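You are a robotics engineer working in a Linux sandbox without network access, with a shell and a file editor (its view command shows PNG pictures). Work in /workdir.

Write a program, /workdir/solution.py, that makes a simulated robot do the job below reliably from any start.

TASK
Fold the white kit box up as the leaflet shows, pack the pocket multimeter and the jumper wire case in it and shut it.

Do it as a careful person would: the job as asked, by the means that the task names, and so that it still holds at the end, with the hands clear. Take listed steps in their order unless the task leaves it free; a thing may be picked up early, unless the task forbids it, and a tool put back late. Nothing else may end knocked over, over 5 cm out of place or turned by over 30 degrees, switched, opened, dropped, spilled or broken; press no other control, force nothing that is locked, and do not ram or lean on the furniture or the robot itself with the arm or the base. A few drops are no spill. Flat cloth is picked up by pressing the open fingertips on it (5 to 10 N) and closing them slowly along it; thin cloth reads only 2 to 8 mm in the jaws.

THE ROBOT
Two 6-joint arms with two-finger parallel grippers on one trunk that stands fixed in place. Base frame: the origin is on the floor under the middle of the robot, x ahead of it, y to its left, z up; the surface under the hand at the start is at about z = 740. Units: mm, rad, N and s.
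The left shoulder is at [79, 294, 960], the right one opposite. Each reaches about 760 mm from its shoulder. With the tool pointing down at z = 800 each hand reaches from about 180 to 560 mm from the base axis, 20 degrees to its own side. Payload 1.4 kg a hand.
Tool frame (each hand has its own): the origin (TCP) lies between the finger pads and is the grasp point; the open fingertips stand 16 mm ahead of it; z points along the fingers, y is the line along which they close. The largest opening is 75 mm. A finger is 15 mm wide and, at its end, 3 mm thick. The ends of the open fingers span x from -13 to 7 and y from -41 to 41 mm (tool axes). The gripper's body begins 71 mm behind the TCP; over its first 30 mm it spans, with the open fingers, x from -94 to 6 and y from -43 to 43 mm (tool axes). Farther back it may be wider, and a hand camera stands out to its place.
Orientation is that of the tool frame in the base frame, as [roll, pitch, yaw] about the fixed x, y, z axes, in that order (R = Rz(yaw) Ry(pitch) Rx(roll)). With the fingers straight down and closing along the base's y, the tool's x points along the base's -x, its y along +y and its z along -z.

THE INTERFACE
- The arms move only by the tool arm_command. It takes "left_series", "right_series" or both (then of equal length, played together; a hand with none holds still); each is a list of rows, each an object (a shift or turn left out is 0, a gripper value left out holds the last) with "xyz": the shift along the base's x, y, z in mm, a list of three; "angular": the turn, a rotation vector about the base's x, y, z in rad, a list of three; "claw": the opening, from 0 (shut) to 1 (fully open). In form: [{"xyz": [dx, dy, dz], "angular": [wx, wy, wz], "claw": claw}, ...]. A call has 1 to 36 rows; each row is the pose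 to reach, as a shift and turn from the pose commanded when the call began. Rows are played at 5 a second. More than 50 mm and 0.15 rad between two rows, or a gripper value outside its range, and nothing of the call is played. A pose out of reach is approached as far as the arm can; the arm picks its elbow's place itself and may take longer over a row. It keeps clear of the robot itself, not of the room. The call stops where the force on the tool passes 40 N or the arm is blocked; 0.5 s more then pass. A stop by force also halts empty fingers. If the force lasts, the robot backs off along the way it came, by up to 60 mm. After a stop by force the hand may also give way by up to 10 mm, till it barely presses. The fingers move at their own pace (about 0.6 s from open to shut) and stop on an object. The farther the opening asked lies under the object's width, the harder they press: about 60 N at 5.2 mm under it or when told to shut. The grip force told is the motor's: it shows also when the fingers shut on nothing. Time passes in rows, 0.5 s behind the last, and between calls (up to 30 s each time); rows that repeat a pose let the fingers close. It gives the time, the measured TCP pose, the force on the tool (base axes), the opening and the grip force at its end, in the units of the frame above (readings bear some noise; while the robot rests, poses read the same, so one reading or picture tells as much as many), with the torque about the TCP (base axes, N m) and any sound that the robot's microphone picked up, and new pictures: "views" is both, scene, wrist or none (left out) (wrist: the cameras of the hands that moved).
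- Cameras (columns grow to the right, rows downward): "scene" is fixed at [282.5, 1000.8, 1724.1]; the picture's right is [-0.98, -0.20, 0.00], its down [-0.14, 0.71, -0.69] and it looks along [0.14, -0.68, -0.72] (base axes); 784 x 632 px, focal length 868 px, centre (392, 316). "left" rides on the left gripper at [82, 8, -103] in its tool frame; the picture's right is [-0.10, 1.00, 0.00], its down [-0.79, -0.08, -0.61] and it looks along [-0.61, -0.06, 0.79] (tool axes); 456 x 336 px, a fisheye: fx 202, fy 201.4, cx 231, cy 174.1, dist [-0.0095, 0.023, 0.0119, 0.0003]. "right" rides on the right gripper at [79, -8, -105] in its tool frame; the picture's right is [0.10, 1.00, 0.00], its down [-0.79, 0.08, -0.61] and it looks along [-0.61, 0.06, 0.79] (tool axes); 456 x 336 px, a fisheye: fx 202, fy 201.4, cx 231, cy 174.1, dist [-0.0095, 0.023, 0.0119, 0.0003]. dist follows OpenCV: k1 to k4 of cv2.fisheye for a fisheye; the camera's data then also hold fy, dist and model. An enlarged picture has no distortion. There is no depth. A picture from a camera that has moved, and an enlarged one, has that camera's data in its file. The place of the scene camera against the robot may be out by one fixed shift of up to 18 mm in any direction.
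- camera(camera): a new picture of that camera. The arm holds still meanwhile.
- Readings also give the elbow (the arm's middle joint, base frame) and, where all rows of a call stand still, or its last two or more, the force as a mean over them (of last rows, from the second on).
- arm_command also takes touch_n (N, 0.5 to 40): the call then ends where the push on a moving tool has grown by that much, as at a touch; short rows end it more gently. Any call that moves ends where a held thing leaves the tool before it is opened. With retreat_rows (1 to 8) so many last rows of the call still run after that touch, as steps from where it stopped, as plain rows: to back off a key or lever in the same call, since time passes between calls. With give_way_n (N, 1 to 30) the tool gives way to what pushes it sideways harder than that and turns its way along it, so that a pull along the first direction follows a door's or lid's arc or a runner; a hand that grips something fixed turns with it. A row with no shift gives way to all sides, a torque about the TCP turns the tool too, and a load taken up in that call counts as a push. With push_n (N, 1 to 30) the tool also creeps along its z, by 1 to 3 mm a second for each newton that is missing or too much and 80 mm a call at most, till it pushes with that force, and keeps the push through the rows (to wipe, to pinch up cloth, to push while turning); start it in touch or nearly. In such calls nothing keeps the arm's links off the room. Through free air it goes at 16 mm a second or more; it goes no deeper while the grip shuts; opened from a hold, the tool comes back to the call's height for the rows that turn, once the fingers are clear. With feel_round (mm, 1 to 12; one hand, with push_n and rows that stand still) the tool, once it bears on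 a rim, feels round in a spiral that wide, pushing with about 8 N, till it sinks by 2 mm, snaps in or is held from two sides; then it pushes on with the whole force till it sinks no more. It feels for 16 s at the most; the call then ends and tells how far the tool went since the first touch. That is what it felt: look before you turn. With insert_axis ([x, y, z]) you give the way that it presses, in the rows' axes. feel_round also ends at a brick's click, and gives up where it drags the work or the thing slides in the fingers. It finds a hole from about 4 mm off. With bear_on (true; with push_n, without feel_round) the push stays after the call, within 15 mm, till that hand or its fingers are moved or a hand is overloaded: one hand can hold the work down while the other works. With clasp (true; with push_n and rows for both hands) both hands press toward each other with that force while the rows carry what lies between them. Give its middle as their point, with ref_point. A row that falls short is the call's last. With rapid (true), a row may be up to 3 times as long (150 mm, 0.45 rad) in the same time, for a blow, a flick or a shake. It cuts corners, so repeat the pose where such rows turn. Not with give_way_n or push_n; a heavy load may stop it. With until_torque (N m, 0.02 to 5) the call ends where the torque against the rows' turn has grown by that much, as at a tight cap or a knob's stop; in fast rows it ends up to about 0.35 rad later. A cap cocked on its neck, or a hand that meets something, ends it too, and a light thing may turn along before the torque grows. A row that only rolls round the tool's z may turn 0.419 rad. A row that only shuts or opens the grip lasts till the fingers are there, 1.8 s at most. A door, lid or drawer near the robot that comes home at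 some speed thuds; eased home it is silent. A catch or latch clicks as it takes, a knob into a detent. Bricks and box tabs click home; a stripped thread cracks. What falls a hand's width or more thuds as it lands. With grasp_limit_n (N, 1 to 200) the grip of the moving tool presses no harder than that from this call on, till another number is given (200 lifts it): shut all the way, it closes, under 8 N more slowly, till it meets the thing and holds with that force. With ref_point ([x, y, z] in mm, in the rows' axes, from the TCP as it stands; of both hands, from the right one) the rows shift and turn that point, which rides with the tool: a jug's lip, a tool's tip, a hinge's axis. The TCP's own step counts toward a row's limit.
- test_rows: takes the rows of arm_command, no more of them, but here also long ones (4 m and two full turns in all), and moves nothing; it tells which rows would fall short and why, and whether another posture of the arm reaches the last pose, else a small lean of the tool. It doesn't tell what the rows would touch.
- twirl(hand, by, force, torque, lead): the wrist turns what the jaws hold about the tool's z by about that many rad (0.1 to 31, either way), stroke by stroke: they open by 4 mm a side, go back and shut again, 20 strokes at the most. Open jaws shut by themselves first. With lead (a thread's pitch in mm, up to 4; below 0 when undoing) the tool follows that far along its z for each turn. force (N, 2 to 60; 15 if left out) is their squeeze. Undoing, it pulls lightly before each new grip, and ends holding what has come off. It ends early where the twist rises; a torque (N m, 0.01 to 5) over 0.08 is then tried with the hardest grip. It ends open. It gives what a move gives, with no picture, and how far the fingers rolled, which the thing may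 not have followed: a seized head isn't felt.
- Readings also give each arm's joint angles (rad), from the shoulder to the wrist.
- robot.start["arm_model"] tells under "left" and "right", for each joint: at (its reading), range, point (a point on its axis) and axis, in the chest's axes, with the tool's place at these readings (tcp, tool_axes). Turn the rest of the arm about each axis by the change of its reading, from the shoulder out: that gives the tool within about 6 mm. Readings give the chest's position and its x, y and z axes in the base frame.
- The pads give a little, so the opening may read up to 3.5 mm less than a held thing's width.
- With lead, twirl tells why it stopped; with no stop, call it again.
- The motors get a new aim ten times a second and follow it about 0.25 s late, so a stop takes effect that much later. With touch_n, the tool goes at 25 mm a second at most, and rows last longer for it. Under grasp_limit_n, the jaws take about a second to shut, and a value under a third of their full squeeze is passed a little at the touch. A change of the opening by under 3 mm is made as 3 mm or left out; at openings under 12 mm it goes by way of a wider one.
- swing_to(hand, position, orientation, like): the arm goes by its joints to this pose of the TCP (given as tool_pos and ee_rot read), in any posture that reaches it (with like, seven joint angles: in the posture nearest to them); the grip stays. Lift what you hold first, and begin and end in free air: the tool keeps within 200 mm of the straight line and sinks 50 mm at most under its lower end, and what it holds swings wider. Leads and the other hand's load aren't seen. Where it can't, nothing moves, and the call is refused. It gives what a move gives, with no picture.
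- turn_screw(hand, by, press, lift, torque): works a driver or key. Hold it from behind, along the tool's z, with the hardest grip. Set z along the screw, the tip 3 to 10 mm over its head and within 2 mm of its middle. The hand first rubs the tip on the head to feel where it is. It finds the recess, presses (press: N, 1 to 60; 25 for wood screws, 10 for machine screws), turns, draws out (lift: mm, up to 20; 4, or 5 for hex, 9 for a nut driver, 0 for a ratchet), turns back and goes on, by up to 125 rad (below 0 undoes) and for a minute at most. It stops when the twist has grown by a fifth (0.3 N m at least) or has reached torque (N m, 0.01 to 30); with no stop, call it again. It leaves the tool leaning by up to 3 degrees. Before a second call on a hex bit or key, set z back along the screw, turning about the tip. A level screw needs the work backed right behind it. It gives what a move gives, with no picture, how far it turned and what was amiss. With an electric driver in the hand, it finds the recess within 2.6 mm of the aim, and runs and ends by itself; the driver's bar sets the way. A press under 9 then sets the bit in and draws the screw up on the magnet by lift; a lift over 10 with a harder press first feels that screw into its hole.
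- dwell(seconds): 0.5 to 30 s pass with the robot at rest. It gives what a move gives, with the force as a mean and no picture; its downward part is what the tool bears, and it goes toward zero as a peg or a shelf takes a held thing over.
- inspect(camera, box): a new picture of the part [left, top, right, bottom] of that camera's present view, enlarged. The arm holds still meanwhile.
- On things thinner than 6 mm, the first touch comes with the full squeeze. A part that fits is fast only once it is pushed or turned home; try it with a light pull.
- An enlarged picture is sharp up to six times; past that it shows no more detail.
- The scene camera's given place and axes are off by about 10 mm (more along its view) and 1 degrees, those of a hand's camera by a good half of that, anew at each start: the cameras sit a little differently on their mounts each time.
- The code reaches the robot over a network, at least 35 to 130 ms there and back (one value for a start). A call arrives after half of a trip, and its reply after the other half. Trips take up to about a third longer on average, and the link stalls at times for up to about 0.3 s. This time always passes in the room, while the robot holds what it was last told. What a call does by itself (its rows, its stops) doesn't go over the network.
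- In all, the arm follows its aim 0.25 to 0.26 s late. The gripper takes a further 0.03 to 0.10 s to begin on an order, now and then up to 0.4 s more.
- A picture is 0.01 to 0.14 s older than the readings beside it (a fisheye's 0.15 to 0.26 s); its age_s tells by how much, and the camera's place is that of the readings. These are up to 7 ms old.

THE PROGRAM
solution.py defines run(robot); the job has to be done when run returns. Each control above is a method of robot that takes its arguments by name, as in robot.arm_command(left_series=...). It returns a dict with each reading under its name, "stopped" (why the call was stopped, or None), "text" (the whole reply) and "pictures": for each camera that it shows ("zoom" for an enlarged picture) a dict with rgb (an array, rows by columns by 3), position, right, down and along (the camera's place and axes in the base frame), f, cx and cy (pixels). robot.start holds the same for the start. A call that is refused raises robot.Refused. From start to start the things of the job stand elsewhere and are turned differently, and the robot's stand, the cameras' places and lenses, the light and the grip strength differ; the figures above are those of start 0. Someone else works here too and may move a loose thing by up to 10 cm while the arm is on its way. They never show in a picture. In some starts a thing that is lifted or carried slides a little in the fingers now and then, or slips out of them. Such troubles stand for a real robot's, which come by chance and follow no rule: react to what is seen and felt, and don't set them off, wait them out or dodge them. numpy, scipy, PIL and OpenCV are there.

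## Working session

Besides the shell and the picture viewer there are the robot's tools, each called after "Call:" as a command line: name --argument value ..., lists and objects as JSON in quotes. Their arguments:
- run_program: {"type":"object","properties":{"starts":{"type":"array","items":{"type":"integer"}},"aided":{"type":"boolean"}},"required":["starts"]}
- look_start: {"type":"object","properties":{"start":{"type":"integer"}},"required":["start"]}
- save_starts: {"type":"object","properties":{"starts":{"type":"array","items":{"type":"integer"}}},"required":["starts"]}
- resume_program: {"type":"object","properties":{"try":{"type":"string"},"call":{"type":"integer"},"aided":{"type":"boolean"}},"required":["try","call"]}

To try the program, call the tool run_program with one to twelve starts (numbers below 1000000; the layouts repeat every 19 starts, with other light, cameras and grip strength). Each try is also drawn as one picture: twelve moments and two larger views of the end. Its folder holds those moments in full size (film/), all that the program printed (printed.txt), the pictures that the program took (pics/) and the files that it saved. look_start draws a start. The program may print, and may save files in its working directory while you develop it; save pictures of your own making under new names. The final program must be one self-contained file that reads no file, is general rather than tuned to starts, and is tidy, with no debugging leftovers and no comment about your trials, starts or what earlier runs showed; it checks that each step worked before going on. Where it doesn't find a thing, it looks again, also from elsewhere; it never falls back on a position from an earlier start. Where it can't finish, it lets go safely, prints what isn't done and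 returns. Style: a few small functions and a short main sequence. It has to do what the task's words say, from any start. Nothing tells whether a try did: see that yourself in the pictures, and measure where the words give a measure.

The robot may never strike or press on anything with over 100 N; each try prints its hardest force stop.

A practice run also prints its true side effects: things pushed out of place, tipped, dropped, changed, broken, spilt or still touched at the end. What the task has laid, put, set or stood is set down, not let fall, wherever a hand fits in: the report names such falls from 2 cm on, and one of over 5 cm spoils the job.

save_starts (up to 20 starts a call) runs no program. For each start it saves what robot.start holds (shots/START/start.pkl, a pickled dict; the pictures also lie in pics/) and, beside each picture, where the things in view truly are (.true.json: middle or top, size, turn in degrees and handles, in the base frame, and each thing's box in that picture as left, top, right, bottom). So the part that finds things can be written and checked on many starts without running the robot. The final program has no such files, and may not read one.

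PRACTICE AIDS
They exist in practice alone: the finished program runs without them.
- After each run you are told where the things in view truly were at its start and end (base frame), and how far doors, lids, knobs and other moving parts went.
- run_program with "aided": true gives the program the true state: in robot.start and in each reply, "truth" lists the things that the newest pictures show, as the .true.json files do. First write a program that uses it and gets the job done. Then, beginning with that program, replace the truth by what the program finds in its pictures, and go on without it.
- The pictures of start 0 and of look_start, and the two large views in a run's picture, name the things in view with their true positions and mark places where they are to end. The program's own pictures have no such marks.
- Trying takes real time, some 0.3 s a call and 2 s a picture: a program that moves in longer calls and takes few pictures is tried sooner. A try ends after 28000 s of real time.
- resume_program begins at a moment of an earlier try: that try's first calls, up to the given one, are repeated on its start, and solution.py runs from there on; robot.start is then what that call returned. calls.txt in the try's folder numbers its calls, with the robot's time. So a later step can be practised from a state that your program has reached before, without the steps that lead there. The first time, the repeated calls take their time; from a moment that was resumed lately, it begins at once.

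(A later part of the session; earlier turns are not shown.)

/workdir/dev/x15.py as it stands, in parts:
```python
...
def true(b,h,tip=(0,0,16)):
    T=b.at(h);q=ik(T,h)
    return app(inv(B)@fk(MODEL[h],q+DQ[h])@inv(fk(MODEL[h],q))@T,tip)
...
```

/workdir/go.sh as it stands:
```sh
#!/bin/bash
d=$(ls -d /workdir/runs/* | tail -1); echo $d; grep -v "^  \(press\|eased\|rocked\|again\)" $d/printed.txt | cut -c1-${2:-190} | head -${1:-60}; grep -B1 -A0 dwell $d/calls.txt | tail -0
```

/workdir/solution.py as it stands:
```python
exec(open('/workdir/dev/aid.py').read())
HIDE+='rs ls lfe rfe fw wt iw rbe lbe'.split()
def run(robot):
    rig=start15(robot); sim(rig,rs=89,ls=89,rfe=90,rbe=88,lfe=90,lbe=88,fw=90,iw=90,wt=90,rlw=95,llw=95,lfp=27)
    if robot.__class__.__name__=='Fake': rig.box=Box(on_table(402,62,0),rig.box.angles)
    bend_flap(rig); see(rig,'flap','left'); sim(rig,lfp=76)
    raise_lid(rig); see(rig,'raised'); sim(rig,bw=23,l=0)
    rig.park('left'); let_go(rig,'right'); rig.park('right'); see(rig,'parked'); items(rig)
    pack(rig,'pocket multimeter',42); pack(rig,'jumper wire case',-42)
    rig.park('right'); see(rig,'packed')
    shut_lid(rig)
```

Call:
resume_program --try "071_start15" --call 518 --aided true

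```text
start 15: the program ran to its end; ended at 1284 s after 114 calls; force stops 0; side effects: none; picture: runs/075_start15/film.png
truly, at the start (base frame, mm): white kit box middle [408.0, 105.0, 741.0], turned 5.0 degrees; pocket multimeter middle [339.0, -268.0, 751.0], turned -165.0 degrees; white kit box inside top [408.0, 107.0, 743.0], turned 5.0 degrees; jumper wire case middle [467.0, -211.0, 749.0], turned 131.0 degrees; white kit box inner wall middle [421.0, -53.0, 741.0], turned to 0.0 degrees (shut 90.0, open 0.0); white kit box wall top middle [419.0, -26.0, 741.0], turned to -0.0 degrees (shut 90.0, open 0.0); white kit box left front ear middle [297.0, -12.0, 741.0], turned to -0.0 degrees (shut 90.0, open 0.0); white kit box lid flap middle [383.0, 405.0, 741.0], turned to 0.0 degrees (shut 90.0, open 0.0); white kit box front wall middle [417.0, 0.0, 741.0], turned to -0.0 degrees (shut 90.0, open 0.0); white kit box left lid wing middle [281.0, 304.0, 741.0], turned to 0.0 degrees (shut 90.0, open 0.0); white kit box lid middle [391.0, 310.0, 741.0], turned to 0.0 degrees (shut 90.0, open 0.0); white kit box right front ear middle [537.0, 8.0, 741.0], turned to -0.0 degrees (shut 90.0, open 0.0); white kit box left back ear middle [280.0, 200.0, 741.0], turned to 0.0 degrees (shut 90.0, open 0.0); white kit box left side middle [288.0, 95.0, 741.0], turned to 0.0 degrees (shut 90.0, open 0.0); white kit box right lid wing middle [501.0, 322.0, 741.0], turned to 0.0 degrees (shut 90.0, open 0.0); white kit box back wall middle [399.0, 210.0, 741.0], turned to -0.0 degrees (shut 90.0, open 0.0)
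truly, at the end (base frame, mm): white kit box middle [401.0, 53.0, 741.0], turned 0.0 degrees; pocket multimeter middle [441.0, 68.0, 754.0], turned -1.0 degrees; white kit box inside top [401.0, 55.0, 743.0], turned 0.0 degrees; white kit box left back ear middle [331.0, 132.0, 765.0], turned to 89.4 degrees (shut 90.0, open 0.0); white kit box back wall middle [401.0, 136.0, 765.0], turned to 87.4 degrees (shut 90.0, open 0.0)
truly, parts that move: white kit box inner wall turns from 90 (shut) to 0 (open) degrees: 0 at the start, 0 to 101.4 on the way, 101.4 at the end; white kit box wall top turns from 90 (shut) to 0 (open) degrees: -0 at the start, -0 to 78.3 on the way, 77.5 at the end; white kit box left front ear turns from 90 (shut) to 0 (open) degrees: -0 at the start, -0 to 89.6 on the way, 89.6 at the end; white kit box lid flap turns from 90 (shut) to 0 (open) degrees: 0 at the start, 0 to 128.1 on the way, 85.9 at the end; white kit box front wall turns from 90 (shut) to 0 (open) degrees: -0 at the start, -0 to 89.6 on the way, 89.5 at the end; white kit box left lid wing turns from 90 (shut) to 0 (open) degrees: 0 at the start, 0 to 159 on the way, 93.3 at the end; white kit box lid turns from 90 (shut) to 0 (open) degrees: 0 at the start, -0.9 to 94 on the way, 93.8 at the end; white kit box right front ear turns from 90 (shut) to 0 (open) degrees: -0 at the start, -0 to 89.9 on the way, 89.6 at the end
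2.0]
[1171.6] over 401,62,0.5 bw=24 rlw=97 llw=94 lfp=76| r [13.9 4.8 17.1][67.7 4.6 16.8] e[-1. -1.6 -2.5][-0.2 0.3 -0.2] w53.8 F[ 0 1 -2]
[1173.7] down 402,62,0.4 bw=24 rlw=97 llw=94 lfp=76| r [16.1 7. 6.3][69.9 7.2 6.5] e[1.2 0.8 0.9][ 0.5 -0.2 0.2] w53.8 F[-2 -1 3]
plan pack the jumper wire case -1 0 180 13.1 joints
held 49.3 [1.2, 0.7, 0.7]
[1192.6] over 402,62,0.4 bw=24 rlw=97 llw=94 lfp=76| r [-66.8 6.1 18.5][-17.5 5.9 18.4] e[ 0.1 0.6 -0.5][ 0.1 0. -0.3] w49.3 F[ 0 -1 0]
[1194.5] down 402,62,0.4 bw=24 rlw=97 llw=94 lfp=76| r [-67.3 6.9 7.8][-18. 6.7 7.8] e[-0.4 1.4 2.9][ 0.3 0. -0.3] w49.3 F[2 3 4]
[1203.7] packed 402,62,0.5 bw=24 rlw=97 llw=94 lfp=76
plan shut the lid -90 25 z[-0.0, 0.5, -0.87] x[-1.0, -0.01, -0.0] 29.7 wall top
[1216.0] horn 402,62,0.4 bw=24 rlw=97 llw=94 lfp=76| r [ -7.8 -68.6 39.9][ -7.8 -68.6 39.9] e[-1.3 -2.9 -7.1][-1.2 0.8 0.1] w0.0 F[-3 0 1]
[1229.8] over 402,62,0.4 bw=90 l=56 rlw=97 llw=94 lfp=76| l [ -6.9 -10.1 107. ][ -6.9 -10.1 107. ] e[-0.7 4.5 17.7][ 0. -0.2 0.1] w0.0 F[2 3 8]
[1231.5] press 2 401,62,0.5 bw=90 l=70 rlw=97 llw=94 lfp=100| l [ -5.4 -18.1 84.1][ -5.4 -18.1 84.1] e[ 0.6 4.9 10.9][-0.3 0.1 0.6] w0.0 F[0 3 7]
[1232.9] press 5 402,62,0.4 bw=90 l=76 rlw=97 llw=94 lfp=109| l [ -5.5 -20.3 73.7][ -5.5 -20.3 73.7] e[1. 2.6 0.6][0. 0.3 0.2] w0.0 F[0 2 4]
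[1234.4] press 8 402,62,0.5 bw=88 l=85 rlw=97 llw=94 lfp=110| l [ -5.8 -19.6 62.2][ -5.8 -19.6 62.2] e[ 0.6 2.9 -10.8][ 1.3 -0.2 0.1] w0.0 F[0 2 3]
[1235.9] press 12 402,62,0.5 bw=87 l=89 rlw=96 llw=93 lfp=112| l [ -5.6 -18.6 56.1][ -5.6 -18.6 56.1] e[ 0.6 3.8 -16.8][ 1.6 -0.3 0. ] w0.0 F[0 1 7]
[1235.9] horn 402,62,0.5 bw=87 l=89 rlw=96 llw=93 lfp=112| r [ -7.9 -68. 40. ][ -7.9 -68. 40. ] e[-1.4 -2.8 -7. ][-1. 0.7 0.2] w0.0 F[-1 -1 2]
[1239.8] out 401,53,-0.3 bw=88 l=94 rlw=96 llw=93 lfp=86| l [ -5.4 -20.4 45.4][ -5.4 -20.4 45.4] e[-0.1 -3.3 -6. ][-0.2 -0.2 -0.6] w0.0 F[1 1 5]
[1253.1] pressed 401,53,-0.1 bw=90 l=92 rlw=96 llw=93 lfp=88| l [ -5.8 -21.5 44.1][ -5.8 -21.5 44.1] e[-0.5 -4.6 -7.3][-0.6 -0.4 -0.7] w0.0 F[ 2 1 10]
[1256.1] off 401,53,-0.2 bw=87 l=94 rlw=96 llw=93 lfp=86| l [ -6.5 -17.5 60.8][ -6.5 -17.5 60.8] e[-1. -0.5 -2.6][-0.1 0.6 -0. ] w0.0 F[-4 1 0]
[1263.2] off 401,53,-0.4 bw=87 l=94 rlw=96 llw=93 lfp=86| l [-124.4 438.3 286.5][-81.7 377.1 286.8] e[ 1.4 -2. -2.9][-0.2 -0.2 0.2] w74.7 F[-1 -2 -3]
[1283.9] later 401,53,-0.4 bw=87 l=94 rlw=96 llw=93 lfp=86| l [-124.3 438.2 286.8][-81.6 376.9 287. ] e[ 1.5 -2.3 -2.7][-0.1 -0.1 0.2] w74.7 F[ 0 -1 0]
```

View /workdir/runs/075_start15/film.png

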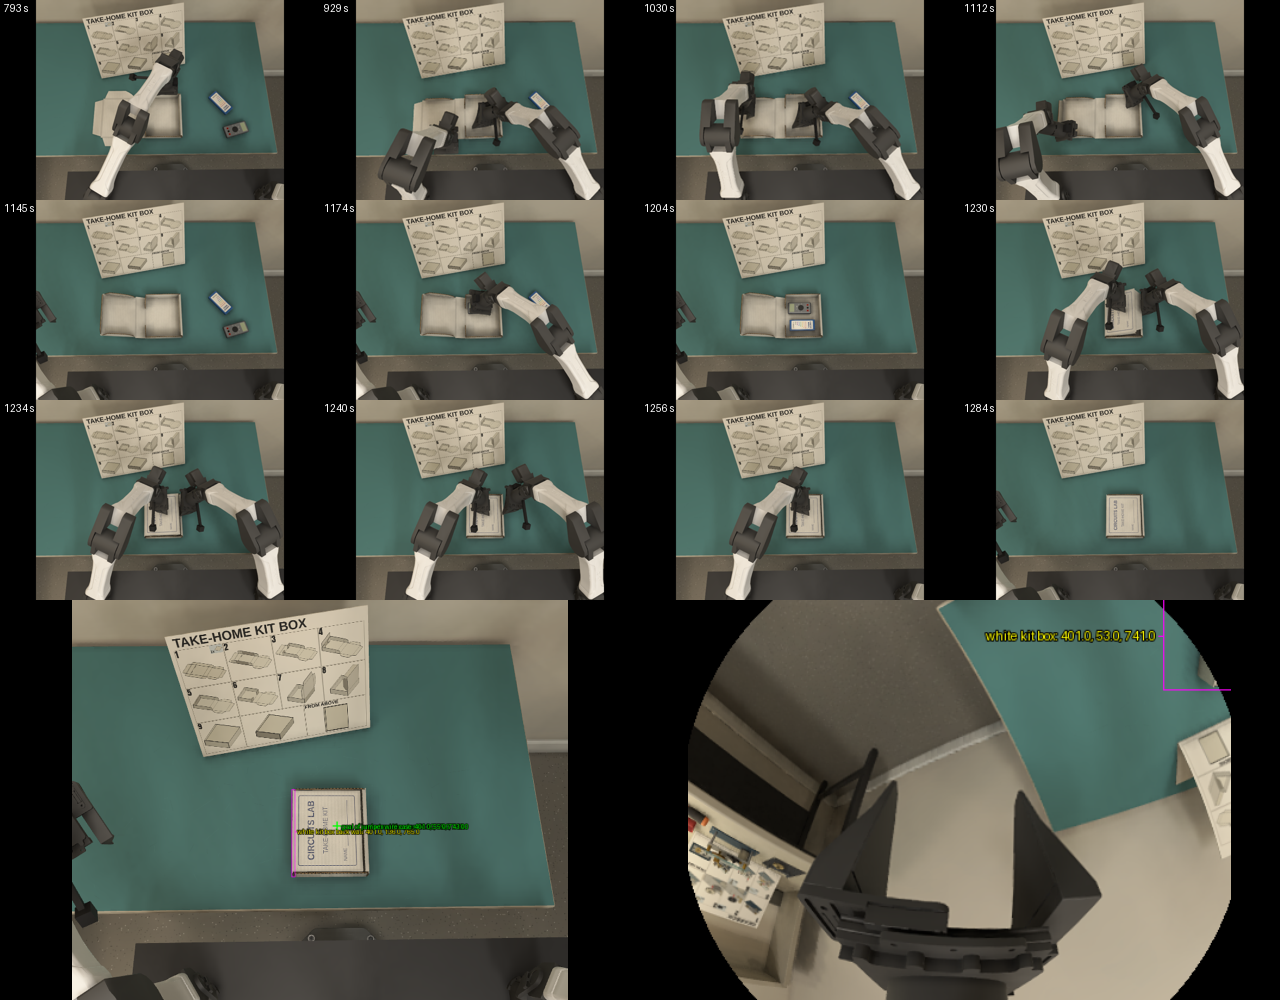

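```bash
cd /workdir && ./go.sh 20; ls runs/075_start15/ runs/075_start15/film; ls runs/075_start15/pics | tail -5
```

```text
/workdir/runs/075_start15
[1054.5] start 402,63,0.5 rlw=97 llw=94 lfp=27
plan bend the flap left 0 0 -1 40.2 right lid wing
[1067.5] gripped 402,63,0.5 rlw=97 llw=94 lfp=82| l [ -8.4 285.8 23.1][ -8.4 283.6 23.4] e[-1.7 1.1 -1.6][-0.2 0.5 0.3] w2.2 F[0 1 0]
[1082.0] peak 402,62,0.4 rlw=97 llw=94 lfp=128| l [ -8.5 269. 19.7][ -8.5 267.3 18.3] e[-1.6 0.8 -0.8][0.3 0.5 0.3] w2.2 F[-1 2 0]
[1088.5] flap 402,62,0.4 rlw=97 llw=94 lfp=76
plan raise the lid left lid wing left -60 -38 1 14.3 joints
plan hold the box z[-0.0, 0.57, -0.82] x[-0.82, -0.48, -0.33] 5.0 wall top
[1112.0] gripped 402,62,0.4 rlw=97 llw=94 lfp=76| l [-90.5 222.6 26.6][-92.6 222.6 26.8] e[-1.5 0.6 0.2][0.2 0.4 0. ] w2.1 F[0 0 1]
[1124.2] peak 402,62,0.4 bw=60 l=9 rlw=97 llw=94 lfp=76| l [-90.9 113.6 137.9][-93. 113.4 138. ] e[-1.6 1.6 -1.7][-0.3 0.2 0.3] w2.1 F[-1 1 -1]
[1129.4] raised 402,62,0.4 bw=24 rlw=97 llw=94 lfp=76
[1145.1] parked 401,62,0.4 bw=24 rlw=97 llw=94 lfp=76
plan pack the pocket multimeter 1 30 0 19.6 right side
held 53.8 [-1.1, -0.9, 2.0]
[1171.6] over 401,62,0.5 bw=24 rlw=97 llw=94 lfp=76| r [13.9 4.8 17.1][67.7 4.6 16.8] e[-1. -1.6 -2.5][-0.2 0.3 -0.2] w53.8 F[ 0 1 -2]
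[1173.7] down 402,62,0.4 bw=24 rlw=97 llw=94 lfp=76| r [16.1 7. 6.3][69.9 7.2 6.5] e[1.2 0.8 0.9][ 0.5 -0.2 0.2] w53.8 F[-2 -1 3]
plan pack the jumper wire case -1 0 180 13.1 joints
held 49.3 [1.2, 0.7, 0.7]
[1192.6] over 402,62,0.4 bw=24 rlw=97 llw=94 lfp=76| r [-66.8 6.1 18.5][-17.5 5.9 18.4] e[ 0.1 0.6 -0.5][ 0.1 0. -0.3] w49.3 F[ 0 -1 0]
[1194.5] down 402,62,0.4 bw=24 rlw=97 llw=94 lfp=76| r [-67.3 6.9 7.8][-18. 6.7 7.8] e[-0.4 1.4 2.9][ 0.3 0. -0.3] w49.3 F[2 3 4]
[1203.7] packed 402,62,0.5 bw=24 rlw=97 llw=94 lfp=76
runs/075_start15/:
calls.txt
film
film.png
pics
printed.txt
solution.py

runs/075_start15/film:
00_793s.png
01_929s.png
02_1030s.png
03_1112s.png
04_1145s.png
05_1174s.png
06_1204s.png
07_1230s.png
08_1234s.png
09_1240s.png
10_1256s.png
11_1284s.png
692_scene.png
695_scene.json
695_scene.png
697_scene.json
697_scene.png
```

```bash
cd /workdir && cat dev/model.py dev/fit0.py dev/cal.py | head -230; ls dev shots/0 shots/0/pics; cat shots/0/pics/000_scene.json; cat shots/0/pics/000_left.json; cat mont.py
```

```text
import numpy as np
from kin import *
TH=3.0
def sym(half): return half+[(-u,v) for u,v in half[::-1]]
def mir(p): return [(-u,v) for u,v in p[::-1]]
SIDE=[(96.6,-78.2),(143.5,-78.2),(143.5,78.2),(96.6,78.2)]
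FEAR=[(98.8,-78.2),(98.8,-137.1),(131.0,-137.1),(141.4,-116.5),(141.4,-78.2)]
BEAR=[(99.5,78.2),(141.5,78.2),(141.5,112.7),(131.2,132.4),(99.5,132.4)]
WING=[(91.8,134.8),(98.3,136),(106.7,141.2),(113.6,149),(122.4,163.3),(129.9,178.5),(129.9,259.9),(91.8,275.3)]
# name: parent, axis, pivot, outline
PANELS={
'base':(None,None,None,sym([(96.6,-81.6),(96.6,81.6)])),
'right side':('base',(0,-1,0),(96.6,0),SIDE),'left side':('base',(0,1,0),(-96.6,0),mir(SIDE)),
'right front ear':('right side',(-1,0,0),(0,-78.2),FEAR),'left front ear':('left side',(-1,0,0),(0,-78.2),mir(FEAR)),
'right back ear':('right side',(1,0,0),(0,78.2),BEAR),'left back ear':('left side',(1,0,0),(0,78.2),mir(BEAR)),
'front wall':('base',(-1,0,0),(0,-81.6),sym([(97,-128.5),(97,-81.6)])),
'wall top':('front wall',(-1,0,0),(0,-128.5),sym([(93,-135.3),(93,-128.5)])),
'inner wall':('wall top',(-1,0,0),(0,-135.3),sym([(35.5,-179),(37,-182),(69,-182),(70.5,-179),(89.7,-179),(92.8,-135.3)])),
'back wall':('base',(1,0,0),(0,81.6),sym([(96.4,81.6),(96.4,128.7)])),
'lid':('back wall',(1,0,0),(0,128.7),sym([(92.5,128.7),(92.5,281.7)])),
'right lid wing':('lid',(0,-1,0),(91.8,0),WING),'left lid wing':('lid',(0,1,0),(-91.8,0),mir(WING)),
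'lid flap':('lid',(1,0,0),(0,281.7),sym([(86.5,281.7),(75,320)])),
}
SLOT=[(34.7,-76.8),(70.9,-76.8),(70.9,-72.5),(34.7,-72.5)]
def frames(ang):
    F={}
    for k,(par,ax,pv,_) in PANELS.items():
        F[k]=np.eye(4) if par is None else F[par]@turn(ax,np.radians(ang.get(k,0)),(*pv,TH/2))
    return F
def inside(poly,q):
    poly=np.array(poly);a=poly[None];b=np.roll(poly,-1,0)[None];x=q[:,0,None];y=q[:,1,None]
    with np.errstate(all='ignore'):
        c=((a[...,1]>y)!=(b[...,1]>y))&(x<(b[...,0]-a[...,0])*(y-a[...,1])/(b[...,1]-a[...,1])+a[...,0])
    return c.sum(1)%2==1
def edges(step=4):
    """free-edge samples: panel name, point, outward normal, edge id"""
    out=[]
    polys=[(k,v[3],1) for k,v in PANELS.items()]+[('base',SLOT,-1),('base',mir(SLOT),-1)]
    for k,poly,sg in polys:
        P=np.array(poly,float);Q=np.roll(P,-1,0)
        area=np.sum(P[:,0]*Q[:,1]-P[:,1]*Q[:,0])
        for j,(a,b) in enumerate(zip(P,Q)):
            L=np.linalg.norm(b-a);t=(b-a)/L;n=np.array([t[1],-t[0]])*np.sign(area)*sg
            m=max(1,int((L-2)/step))
            for s in (np.arange(m)+.5)/m:
                p=a+t*(1+s*(L-2))
                if sg>0 and any(inside(v[3],(p+n*.3)[None])[0] for v in PANELS.values()): continue
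                out.append((k,p,n,(k,j,sg)))
    return out
import pickle,cv2,sys
from model import *
from scipy.ndimage import map_coordinates
from scipy.optimize import least_squares
np.set_printoptions(suppress=True,precision=2,linewidth=200)
E=edges(3)
P=np.array([[*e[1],TH] for e in E]);N=np.array([[*e[2],0] for e in E])
def campose(c):
    U,_,V=np.linalg.svd(np.stack([c['right'],c['down'],c['along']],1)); return pose(U@V,c['position'])
def proj(c,q):
    if c.get('model')=='fisheye':
        r=np.hypot(q[:,0],q[:,1]);t=np.arctan2(r,q[:,2]);k=c['dist'];td=t*(1+k[0]*t**2+k[1]*t**4+k[2]*t**6+k[3]*t**8)
        return np.stack([c['f']*q[:,0]/r*td+c['cx'],c['fy']*q[:,1]/r*td+c['cy']],1)
    return np.stack([c['f']*q[:,0]/q[:,2]+c['cx'],c['f']*q[:,1]/q[:,2]+c['cy']],1)
def fit(c,M,ranges=(40,25,12,6,4,3),off=-.5):
    im=cv2.GaussianBlur(c['rgb'].astype('f4'),(0,0),.8); g=im[...,0]; h,w=g.shape
    chroma=(im[...,1]-im[...,0])/(im[...,1]+im[...,0]+1)
    for R in ranges:
        q=app(M,P);p=proj(c,q);tn=proj(c,app(M,P+np.cross(N,[0,0,1])))-p
        n=np.stack([tn[:,1],-tn[:,0]],1);n/=np.linalg.norm(n,axis=1)[:,None]
        sc=np.sum((proj(c,app(M,P+N))-p)*n,1); n*=np.sign(sc)[:,None]; sc=abs(sc)
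        s=np.arange(-R-3,R+3.01,.5)
        xy=p[:,None]+n[:,None]*s[None,:,None]+off
        ok=(q[:,2]>20)&(xy[...,0].min(1)>0)&(xy[...,0].max(1)<w-1)&(xy[...,1].min(1)>0)&(xy[...,1].max(1)<h-1)
        v=map_coordinates(g,[xy[...,1],xy[...,0]],order=1); ch=map_coordinates(chroma,[xy[...,1],xy[...,0]],order=1)
        d=(v[:,:-2]-v[:,2:]); d[:,:5]=0;d[:,-5:]=0
        if R>5:
            d=d*(np.roll(ch,-8,1)[:,1:-1]>0.05)
        k=np.clip(np.argmax(d*np.exp(-.5*(s[1:-1]/R)**2*.5),1),1,d.shape[1]-2);i=np.arange(len(k))
        a,b,cc=d[i,k-1],d[i,k],d[i,k+1]
        e=s[k+1]+.5*np.clip(.5*(a-cc)/np.minimum(a-2*b+cc,-1e-6),-.5,.5)
        ok&=(b>12)
        tgt=(p+n*e[:,None])[ok];nn=n[ok]
        def res(x): return np.sum((proj(c,app(pose(rot(x[:3]),x[3:])@M,P[ok]))-tgt)*nn,1)
        if ok.sum()<20: return M,None
        x=least_squares(lambda x:np.r_[res(x),x[:3]*5,x[3:]*.02],np.zeros(6),loss='cauchy',f_scale=max(.4,R/8),x_scale=[.01]*3+[1]*3).x
        r=res(x);M=pose(rot(x[:3]),x[3:])@M
    return M,(np.where(ok)[0],-r/sc[ok],r,sc[ok])
def draw(c,M):
    im=c['rgb'][...,::-1].copy();q=app(M,P)
    for p in proj(c,q[q[:,2]>20]):
        if np.abs(p).max()<2000: cv2.circle(im,tuple(np.round(p-.5).astype(int)),1,(0,0,255),-1)
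    return im
if __name__=='__main__':
    D=pickle.load(open('../runs/005_start15/data.pkl','rb'))
    B=pose(rot([0,0,np.radians(4.7)]),[408,105,740])
    from collections import defaultdict
    acc=defaultdict(list);ims=[]
    for d in D:
        c=d['zoom'];C=campose(c)
        M,info=fit(c,inv(C)@B)
        if info is None: print('fail');continue
        M2,info2=fit(d['pic'],inv(campose(d['pic']))@C@M,(4,3,2))
        Ct=B@inv(M); Ct2=B@inv(M2); T=reading(d['r'],d['h']); Tt=Ct@inv(C)@T; Tt2=Ct2@inv(campose(d['pic']))@T
        d['Tt']=Tt;d['Tt2']=Tt2; d['n']=len(info[0])
        print(d['h'],len(info[0]),np.median(abs(info[2])).round(2),'dp',Tt[:3,3]-T[:3,3],'dR',np.degrees(rotvec(Tt[:3,:3]@T[:3,:3].T)),'| fish',Tt2[:3,3]-Tt[:3,3],np.degrees(rotvec(Tt2[:3,:3]@Tt[:3,:3].T)),np.median(abs(info2[2])).round(2))
        for i,e,s in zip(info[0],info[1],info[3]):
            if s>1.3: acc[E[i][3]].append(e)
        ims.append(draw(c,M))
    for k,v in acc.items(): print(k,len(v),np.round(np.median(v),2),end='; ')
    cv2.imwrite('../m.png',np.vstack([np.hstack([cv2.resize(i,(400,400),interpolation=cv2.INTER_AREA) for i in ims[k:k+4]]) for k in (0,4,14,18)]))
    pickle.dump(D,open('d5.pkl','wb'))
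    print({k:v for k,v in D[0]['zoom'].items() if k!='rgb'},{k:v for k,v in D[0]['pic'].items() if k!='rgb'})
import pickle
from fit0 import *
D=pickle.load(open('d5.pkl','rb'))
st=pickle.load(open('../shots/15/start.pkl','rb'))
B=pose(rot([0,0,np.radians(4.7)]),[408,105,740])
for h in ('left','right'):
    S=[]
    for i,d in enumerate(D):
        if d['h']!=h or i==14: continue
        c=d['zoom'];C=campose(c);T=reading(d['r'],h)
        M,info=fit(c,inv(d['Tt']@inv(T)@C)@B,(6,4,3,3))
        ii=info[0]; p=proj(c,app(M,P[ii]));tn=proj(c,app(M,P[ii]+np.cross(N[ii],[0,0,1])))-p
        n=np.stack([tn[:,1],-tn[:,0]],1);n/=np.linalg.norm(n,axis=1)[:,None]
        k=abs(info[2])<1
        J=np.stack([np.sum((proj(c,app(pose(rot(x[:3]),x[3:])@M,P[ii]))-p)*n,1)[k]/1e-4 for x in np.eye(6)*1e-4],1)
        W=np.linalg.cholesky(J.T@J/len(J)*20/.3**2).T
        q=np.array(d['r'][h+'_joint angles'])[[0,1,3,4,5,6]]
        S.append((q,T,inv(T)@C,M,W,np.median(abs(info[2])),d))
    m=st['arm_model'][h]
    def tool(x,q,T,mode):
        dq=x[:6].copy()
        if mode>0:
            dq[1]+=x[12]*(np.sin(q[1])*.8+np.sin(q[1]+q[2]-.24)*.5); dq[2]+=x[13]*np.sin(q[1]+q[2]-.24); dq[3]+=x[14]*np.sin(q[1]+q[2]+q[3])
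        return fk(m,q+dq)@inv(fk(m,q))@T
    for mode in (0,1):
        def res(x,raw=False):
            out=[]
            for q,T,X,M,W,_,_ in S:
                Ct=tool(x,q,T,mode)@X@pose(rot(x[6:9]),x[9:12])
                Dl=inv(Ct)@B@inv(M)
                e=np.r_[rotvec(Dl[:3,:3]),Dl[:3,3]]
                if raw:
                    Tm=B@inv(M)@inv(X@pose(rot(x[6:9]),x[9:12])); Tp=tool(x,q,T,mode)
                    print('  ',Tm[:3,3]-Tp[:3,3],np.degrees(rotvec(Tm[:3,:3]@Tp[:3,:3].T)),np.linalg.norm(W@e).round(1),round(_['r']['time_s']),' dTCP',Tp[:3,3]-T[:3,3],q)
                cov=np.linalg.inv(W.T@W)+np.diag([.003**2]*3+[.5**2]*3)
                out.append(np.linalg.solve(np.linalg.cholesky(cov),e))
            return np.r_[np.concatenate(out),x[:6]/.05,x[6:9]/.01,x[9:12]/5,x[12:]/.02]
        r=least_squares(res,np.zeros(15),x_scale=[.01]*9+[1]*3+[.01]*3)
        x=r.x;print(h,mode,r.cost.round(1),'dq',np.degrees(x[:6]),'cam',np.degrees(x[6:9]),x[9:12],np.degrees(x[12:]))
    res(x,True)
    print([round(s[5],2) for s in S])
dev:
__pycache__
aid.py
body.py
cal.py
ck_carried.pkl
ck_ears.pkl
ck_flaps.pkl
ck_front.pkl
ck_held.pkl
ck_latched.pkl
ck_lid.pkl
ck_nipped.pkl
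ck_parked.pkl
ck_propped.pkl
ck_rolled.pkl
ck_sides.pkl
ck_squeezed.pkl
ck_upright.pkl
collfit.py
collfit2.py
d5.pkl
fake.py
fit0.py
kin.py
lib.py
model.py
old_clamp.py
old_lever.py
old_lever2.py
old_nip.py
old_nip2.py
refine.py
s_back.py
s_flaps.py
scan.py
spheres.pkl
states
stiff.py
t.py
x15.py

shots/0:
pics
start.pkl

shots/0/pics:
000_left.json
000_left.png
000_left.true.json
000_right.json
000_right.png
000_right.true.json
000_scene.json
000_scene.png
000_scene.true.json
{"position": [282.5, 1000.8, 1724.1], "right": [-0.9799, -0.1993, 0.0], "down": [-0.1443, 0.7097, -0.6895], "along": [0.1374, -0.6757, -0.7242], "f": 868.2, "cx": 392.0, "cy": 316.0, "age_s": 0.096}{"position": [265.7, 194.4, 1055.1], "right": [0.095, 0.9955, -0.0023], "down": [0.7892, -0.0739, 0.6097], "along": [0.6068, -0.0597, -0.7927], "f": 202.0, "cx": 231.0, "cy": 174.1, "fy": 201.4, "dist": [-0.0095, 0.023, 0.0119, 0.0003], "model": "fisheye", "age_s": 0.239}import sys
from PIL import Image, ImageDraw
def mont(files,out,cols=3,w=600):
    ims=[Image.open(f).convert('RGB') for f in files]
    h=max(int(i.height*w/i.width) for i in ims)
    W=Image.new('RGB',(w*cols,h*((len(ims)+cols-1)//cols)))
    for k,(i,f) in enumerate(zip(ims,files)):
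        j=i.resize((w,int(i.height*w/i.width)),Image.LANCZOS)
        ImageDraw.Draw(j).text((3,3),f.split('/')[-1],fill=(255,255,0))
        W.paste(j,(k%cols*w,k//cols*h))
    W.save(out)
if __name__=='__main__':
    mont(sys.argv[3:],'m.png',int(sys.argv[1]),int(sys.argv[2]))
```

View /workdir/all_scene.png

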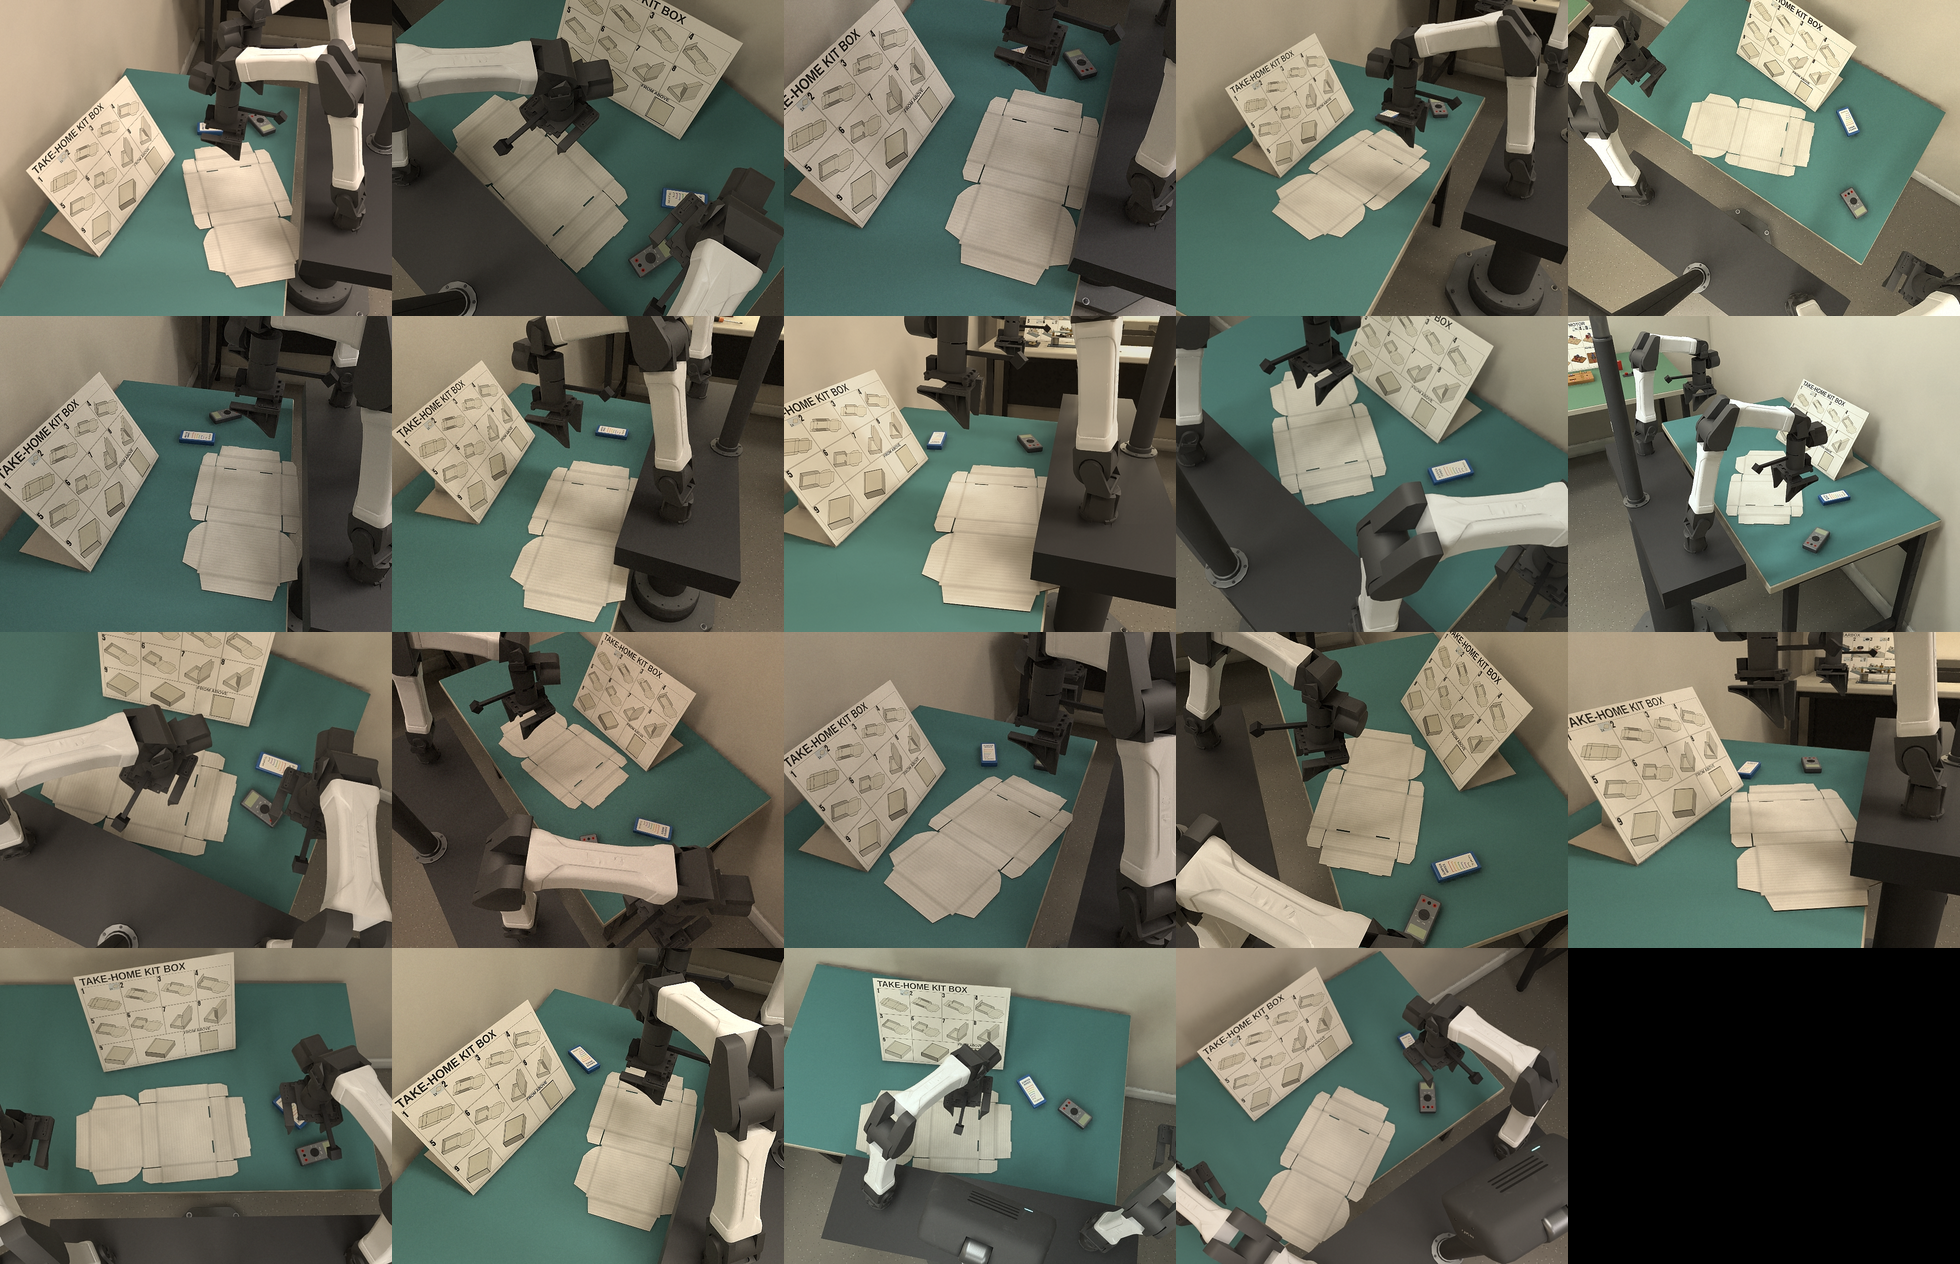

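```bash
cd /workdir && cat > dev/t.py <<'E'
import pickle,numpy as np,json
np.set_printoptions(suppress=True,precision=1,linewidth=200)
for n in range(19):
    s=pickle.load(open(f'/workdir/shots/{n}/start.pkl','rb'))
    t=json.load(open(f'/workdir/shots/{n}/pics/000_scene.true.json'))['things']
    m=s['arm_model']['left']
    b=[x for x in t if x['name']=='white kit box'][0]
    print(n,np.array(s['chest position']),np.array(s['left_tool_pos']),np.array(s['right_tool_pos']),s['left_gripper_width'],b['centre'],s['pictures']['left']['f'],s['pictures']['right']['cx'],s['pictures']['scene']['f'],s['pictures']['scene']['rgb'].shape,s['pictures']['left']['rgb'].shape)
print(m); print(s.keys()); print(t[0])
E
python dev/t.py; ls runs/005_start15/pics | head -30
```

```text
0 [ -0.1   0.  960.1] [347.2 187.  951.4] [ 318.2 -100.1  951.4] 75.0 [355.0, 145.0, 741.0] 202.0 231.0 868.2 (632, 784, 3) (336, 456, 3)
1 [  0.   -0.  960.2] [322.8  87.6 953.1] [ 304.1 -251.1 1026.4] 75.0 [266.0, 37.0, 741.0] 202.0 231.0 762.6 (632, 784, 3) (336, 456, 3)
2 [ -0.   -0.1 959.9] [296.  153.2 990.9] [ 311.2 -121.   994.9] 74.9 [298.0, 143.0, 741.0] 202.0 231.0 793.2 (632, 784, 3) (336, 456, 3)
3 [ -0.    0.1 960. ] [337.3 317.3 951. ] [ 297.6 -404.8  985. ] 74.9 [498.0, 268.0, 741.0] 202.0 231.0 868.2 (632, 784, 3) (336, 456, 3)
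4 [ -0.2   0.  960. ] [339.2 509.1 952. ] [ 250.2 -471.2 1016.8] 75.2 [493.0, 102.0, 741.0] 202.0 231.0 574.0 (632, 784, 3) (336, 456, 3)
5 [  0.2   0.1 960. ] [ 267.1   59.9 1003. ] [ 309.9 -244.4  987.9] 75.0 [305.0, 24.0, 741.0] 202.0 231.0 681.3 (632, 784, 3) (336, 456, 3)
6 [ -0.1  -0.  960. ] [337.3 207.7 951.9] [ 283.  -433.  1005.4] 74.9 [284.0, 235.0, 741.0] 202.0 231.0 641.5 (632, 784, 3) (336, 456, 3)
7 [ -0.1   0.1 960.2] [332.2 212.7 991. ] [ 341.3 -506.5  952.3] 75.0 [277.0, 149.0, 741.0] 202.0 231.0 682.9 (632, 784, 3) (336, 456, 3)
8 [  0.2  -0.1 960. ] [348.2 185.7 951.6] [ 265.5 -460.6 1002.9] 75.0 [370.0, 169.0, 741.0] 202.0 231.0 868.2 (632, 784, 3) (336, 456, 3)
9 [  0.   -0.1 960. ] [293.1 409.8 972.6] [ 355.4 -285.8  951.4] 75.1 [429.0, -24.0, 741.0] 202.0 231.0 868.2 (632, 784, 3) (336, 456, 3)
10 [ -0.    0.2 959.9] [267.9  55.1 952. ] [ 322.5 -229.6  951.5] 75.0 [316.0, 71.0, 741.0] 202.0 231.0 731.2 (632, 784, 3) (336, 456, 3)
11 [ -0.   -0.1 959.9] [306.3 134.9 982.6] [ 249.5 -477.1 1000.2] 75.0 [464.0, 100.0, 741.0] 202.0 231.0 648.0 (632, 784, 3) (336, 456, 3)
12 [ -0.1  -0.1 959.9] [272.4  23.3 981.9] [ 295.1 -261.6  972.7] 75.0 [396.0, 5.0, 741.0] 202.0 231.0 751.7 (632, 784, 3) (336, 456, 3)
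13 [  0.1   0.1 960.1] [270.8  36.3 952.4] [ 223.7 -499.1 1007.1] 75.0 [428.0, 15.0, 741.0] 202.0 231.0 807.4 (632, 784, 3) (336, 456, 3)
14 [  0.    0.3 960. ] [321.  229.9 992.4] [ 282.  -436.   949.5] 75.0 [322.0, 163.0, 741.0] 202.0 231.0 731.0 (632, 784, 3) (336, 456, 3)
15 [  0.    0.1 960. ] [273.2 445.9 993.1] [ 354.5 -175.1  951.3] 75.0 [408.0, 105.0, 741.0] 202.0 231.0 721.7 (632, 784, 3) (336, 456, 3)
16 [  0.1  -0.1 960.1] [273.5   0.4 952.1] [ 303.  -252.7  951.5] 74.9 [308.0, -52.0, 741.0] 202.0 231.0 671.1 (632, 784, 3) (336, 456, 3)
17 [  0.1   0.1 960. ] [320.5  94.1 951.8] [ 258.9 -467.4  983.1] 75.0 [331.0, 142.0, 741.0] 202.0 231.0 868.2 (632, 784, 3) (336, 456, 3)
18 [  0.1   0.  960.1] [379.7 442.8 950.3] [ 314.  -238.9 1010.2] 75.0 [392.0, 61.0, 741.0] 202.0 231.0 868.2 (632, 784, 3) (336, 456, 3)
{'at': [-0.37053, 0.45064, 0.0, 1.38614, 1.28962, 1.58109, -0.36984], 'range': [[-2.58309, 3.01942], [-1.53589, 2.05949], [0.0, 0.0], [0.03491, 3.05433], [-1.53589, 1.53589], [0.03491, 3.10669], [-2.05949, 2.05949]], 'point': [[60.0, 300.0, -40.9], [78.7, 307.2, 0.0], [78.7, 307.2, 0.0], [185.8, 348.9, 237.6], [420.9, 440.2, 231.1], [458.7, 454.9, 157.7], [422.3, 441.1, 121.8]], 'axis': [[0.0, 0.0, -1.0], [-0.3621, 0.9321, 0.0], [0.0, 0.0, 0.0], [-0.3621, 0.9321, 0.0], [-0.3621, 0.9321, 0.0], [0.932, 0.3621, 0.0153], [-0.0105, -0.0151, 0.9998]], 'slides': [False, False, False, False, False, False, False], 'tcp': [379.7, 443.1, -9.6], 'tool_axes': [[-0.9999, -0.0007, -0.0105], [-0.0008, 0.9999, 0.0151], [0.0105, 0.0151, -0.9998]]}
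dict_keys(['stopped', 'text', 'time_s', 'left_tool_pos', 'left_ee_rot', 'left_contact_force', 'left_moment', 'left_gripper_width', 'left_gripper_force', 'left_joint angles', 'left_elbow', 'right_tool_pos', 'right_ee_rot', 'right_contact_force', 'right_moment', 'right_gripper_width', 'right_gripper_force', 'right_joint angles', 'right_elbow', 'chest position', 'chest axes', 'pictures', 'arm_model'])
{'name': 'white kit box', 'centre': [392.0, 61.0, 741.0], 'size': [193.0, 163.0, 3.0], 'yaw': 28.0, 'tilt': 0, 'foot_top_z': [740.0, 743.0], 'box': [244, 325, 403, 468]}
000_left.json
000_left.png
000_right.json
000_right.png
000_scene.json
000_scene.png
002_left.json
002_left.png
003_zoom.json
003_zoom.png
005_left.json
005_left.png
006_zoom.json
006_zoom.png
009_left.json
009_left.png
010_zoom.json
010_zoom.png
012_left.json
012_left.png
013_zoom.json
013_zoom.png
015_left.json
015_left.png
016_zoom.json
016_zoom.png
019_left.json
019_left.png
020_zoom.json
020_zoom.png
```

```bash
cd /workdir && python mont.py 3 620 runs/005_start15/pics/{002_left,003_zoom,012_left,013_zoom,019_left,020_zoom}.png; cat runs/005_start15/pics/003_zoom.json; python -c "
from PIL import Image; print(Image.open('runs/005_start15/pics/003_zoom.png').size)"; grep -n "inspect" runs/005_start15/solution.py
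```

```text
{"position": [325.5, 106.8, 981.5], "right": [0.0184, 0.9998, -0.0048], "down": [0.786, -0.0115, 0.6181], "along": [0.618, -0.0151, -0.786], "f": 238.7, "cx": 227.8, "cy": 299.7, "age_s": 0.232}(456, 456)
```

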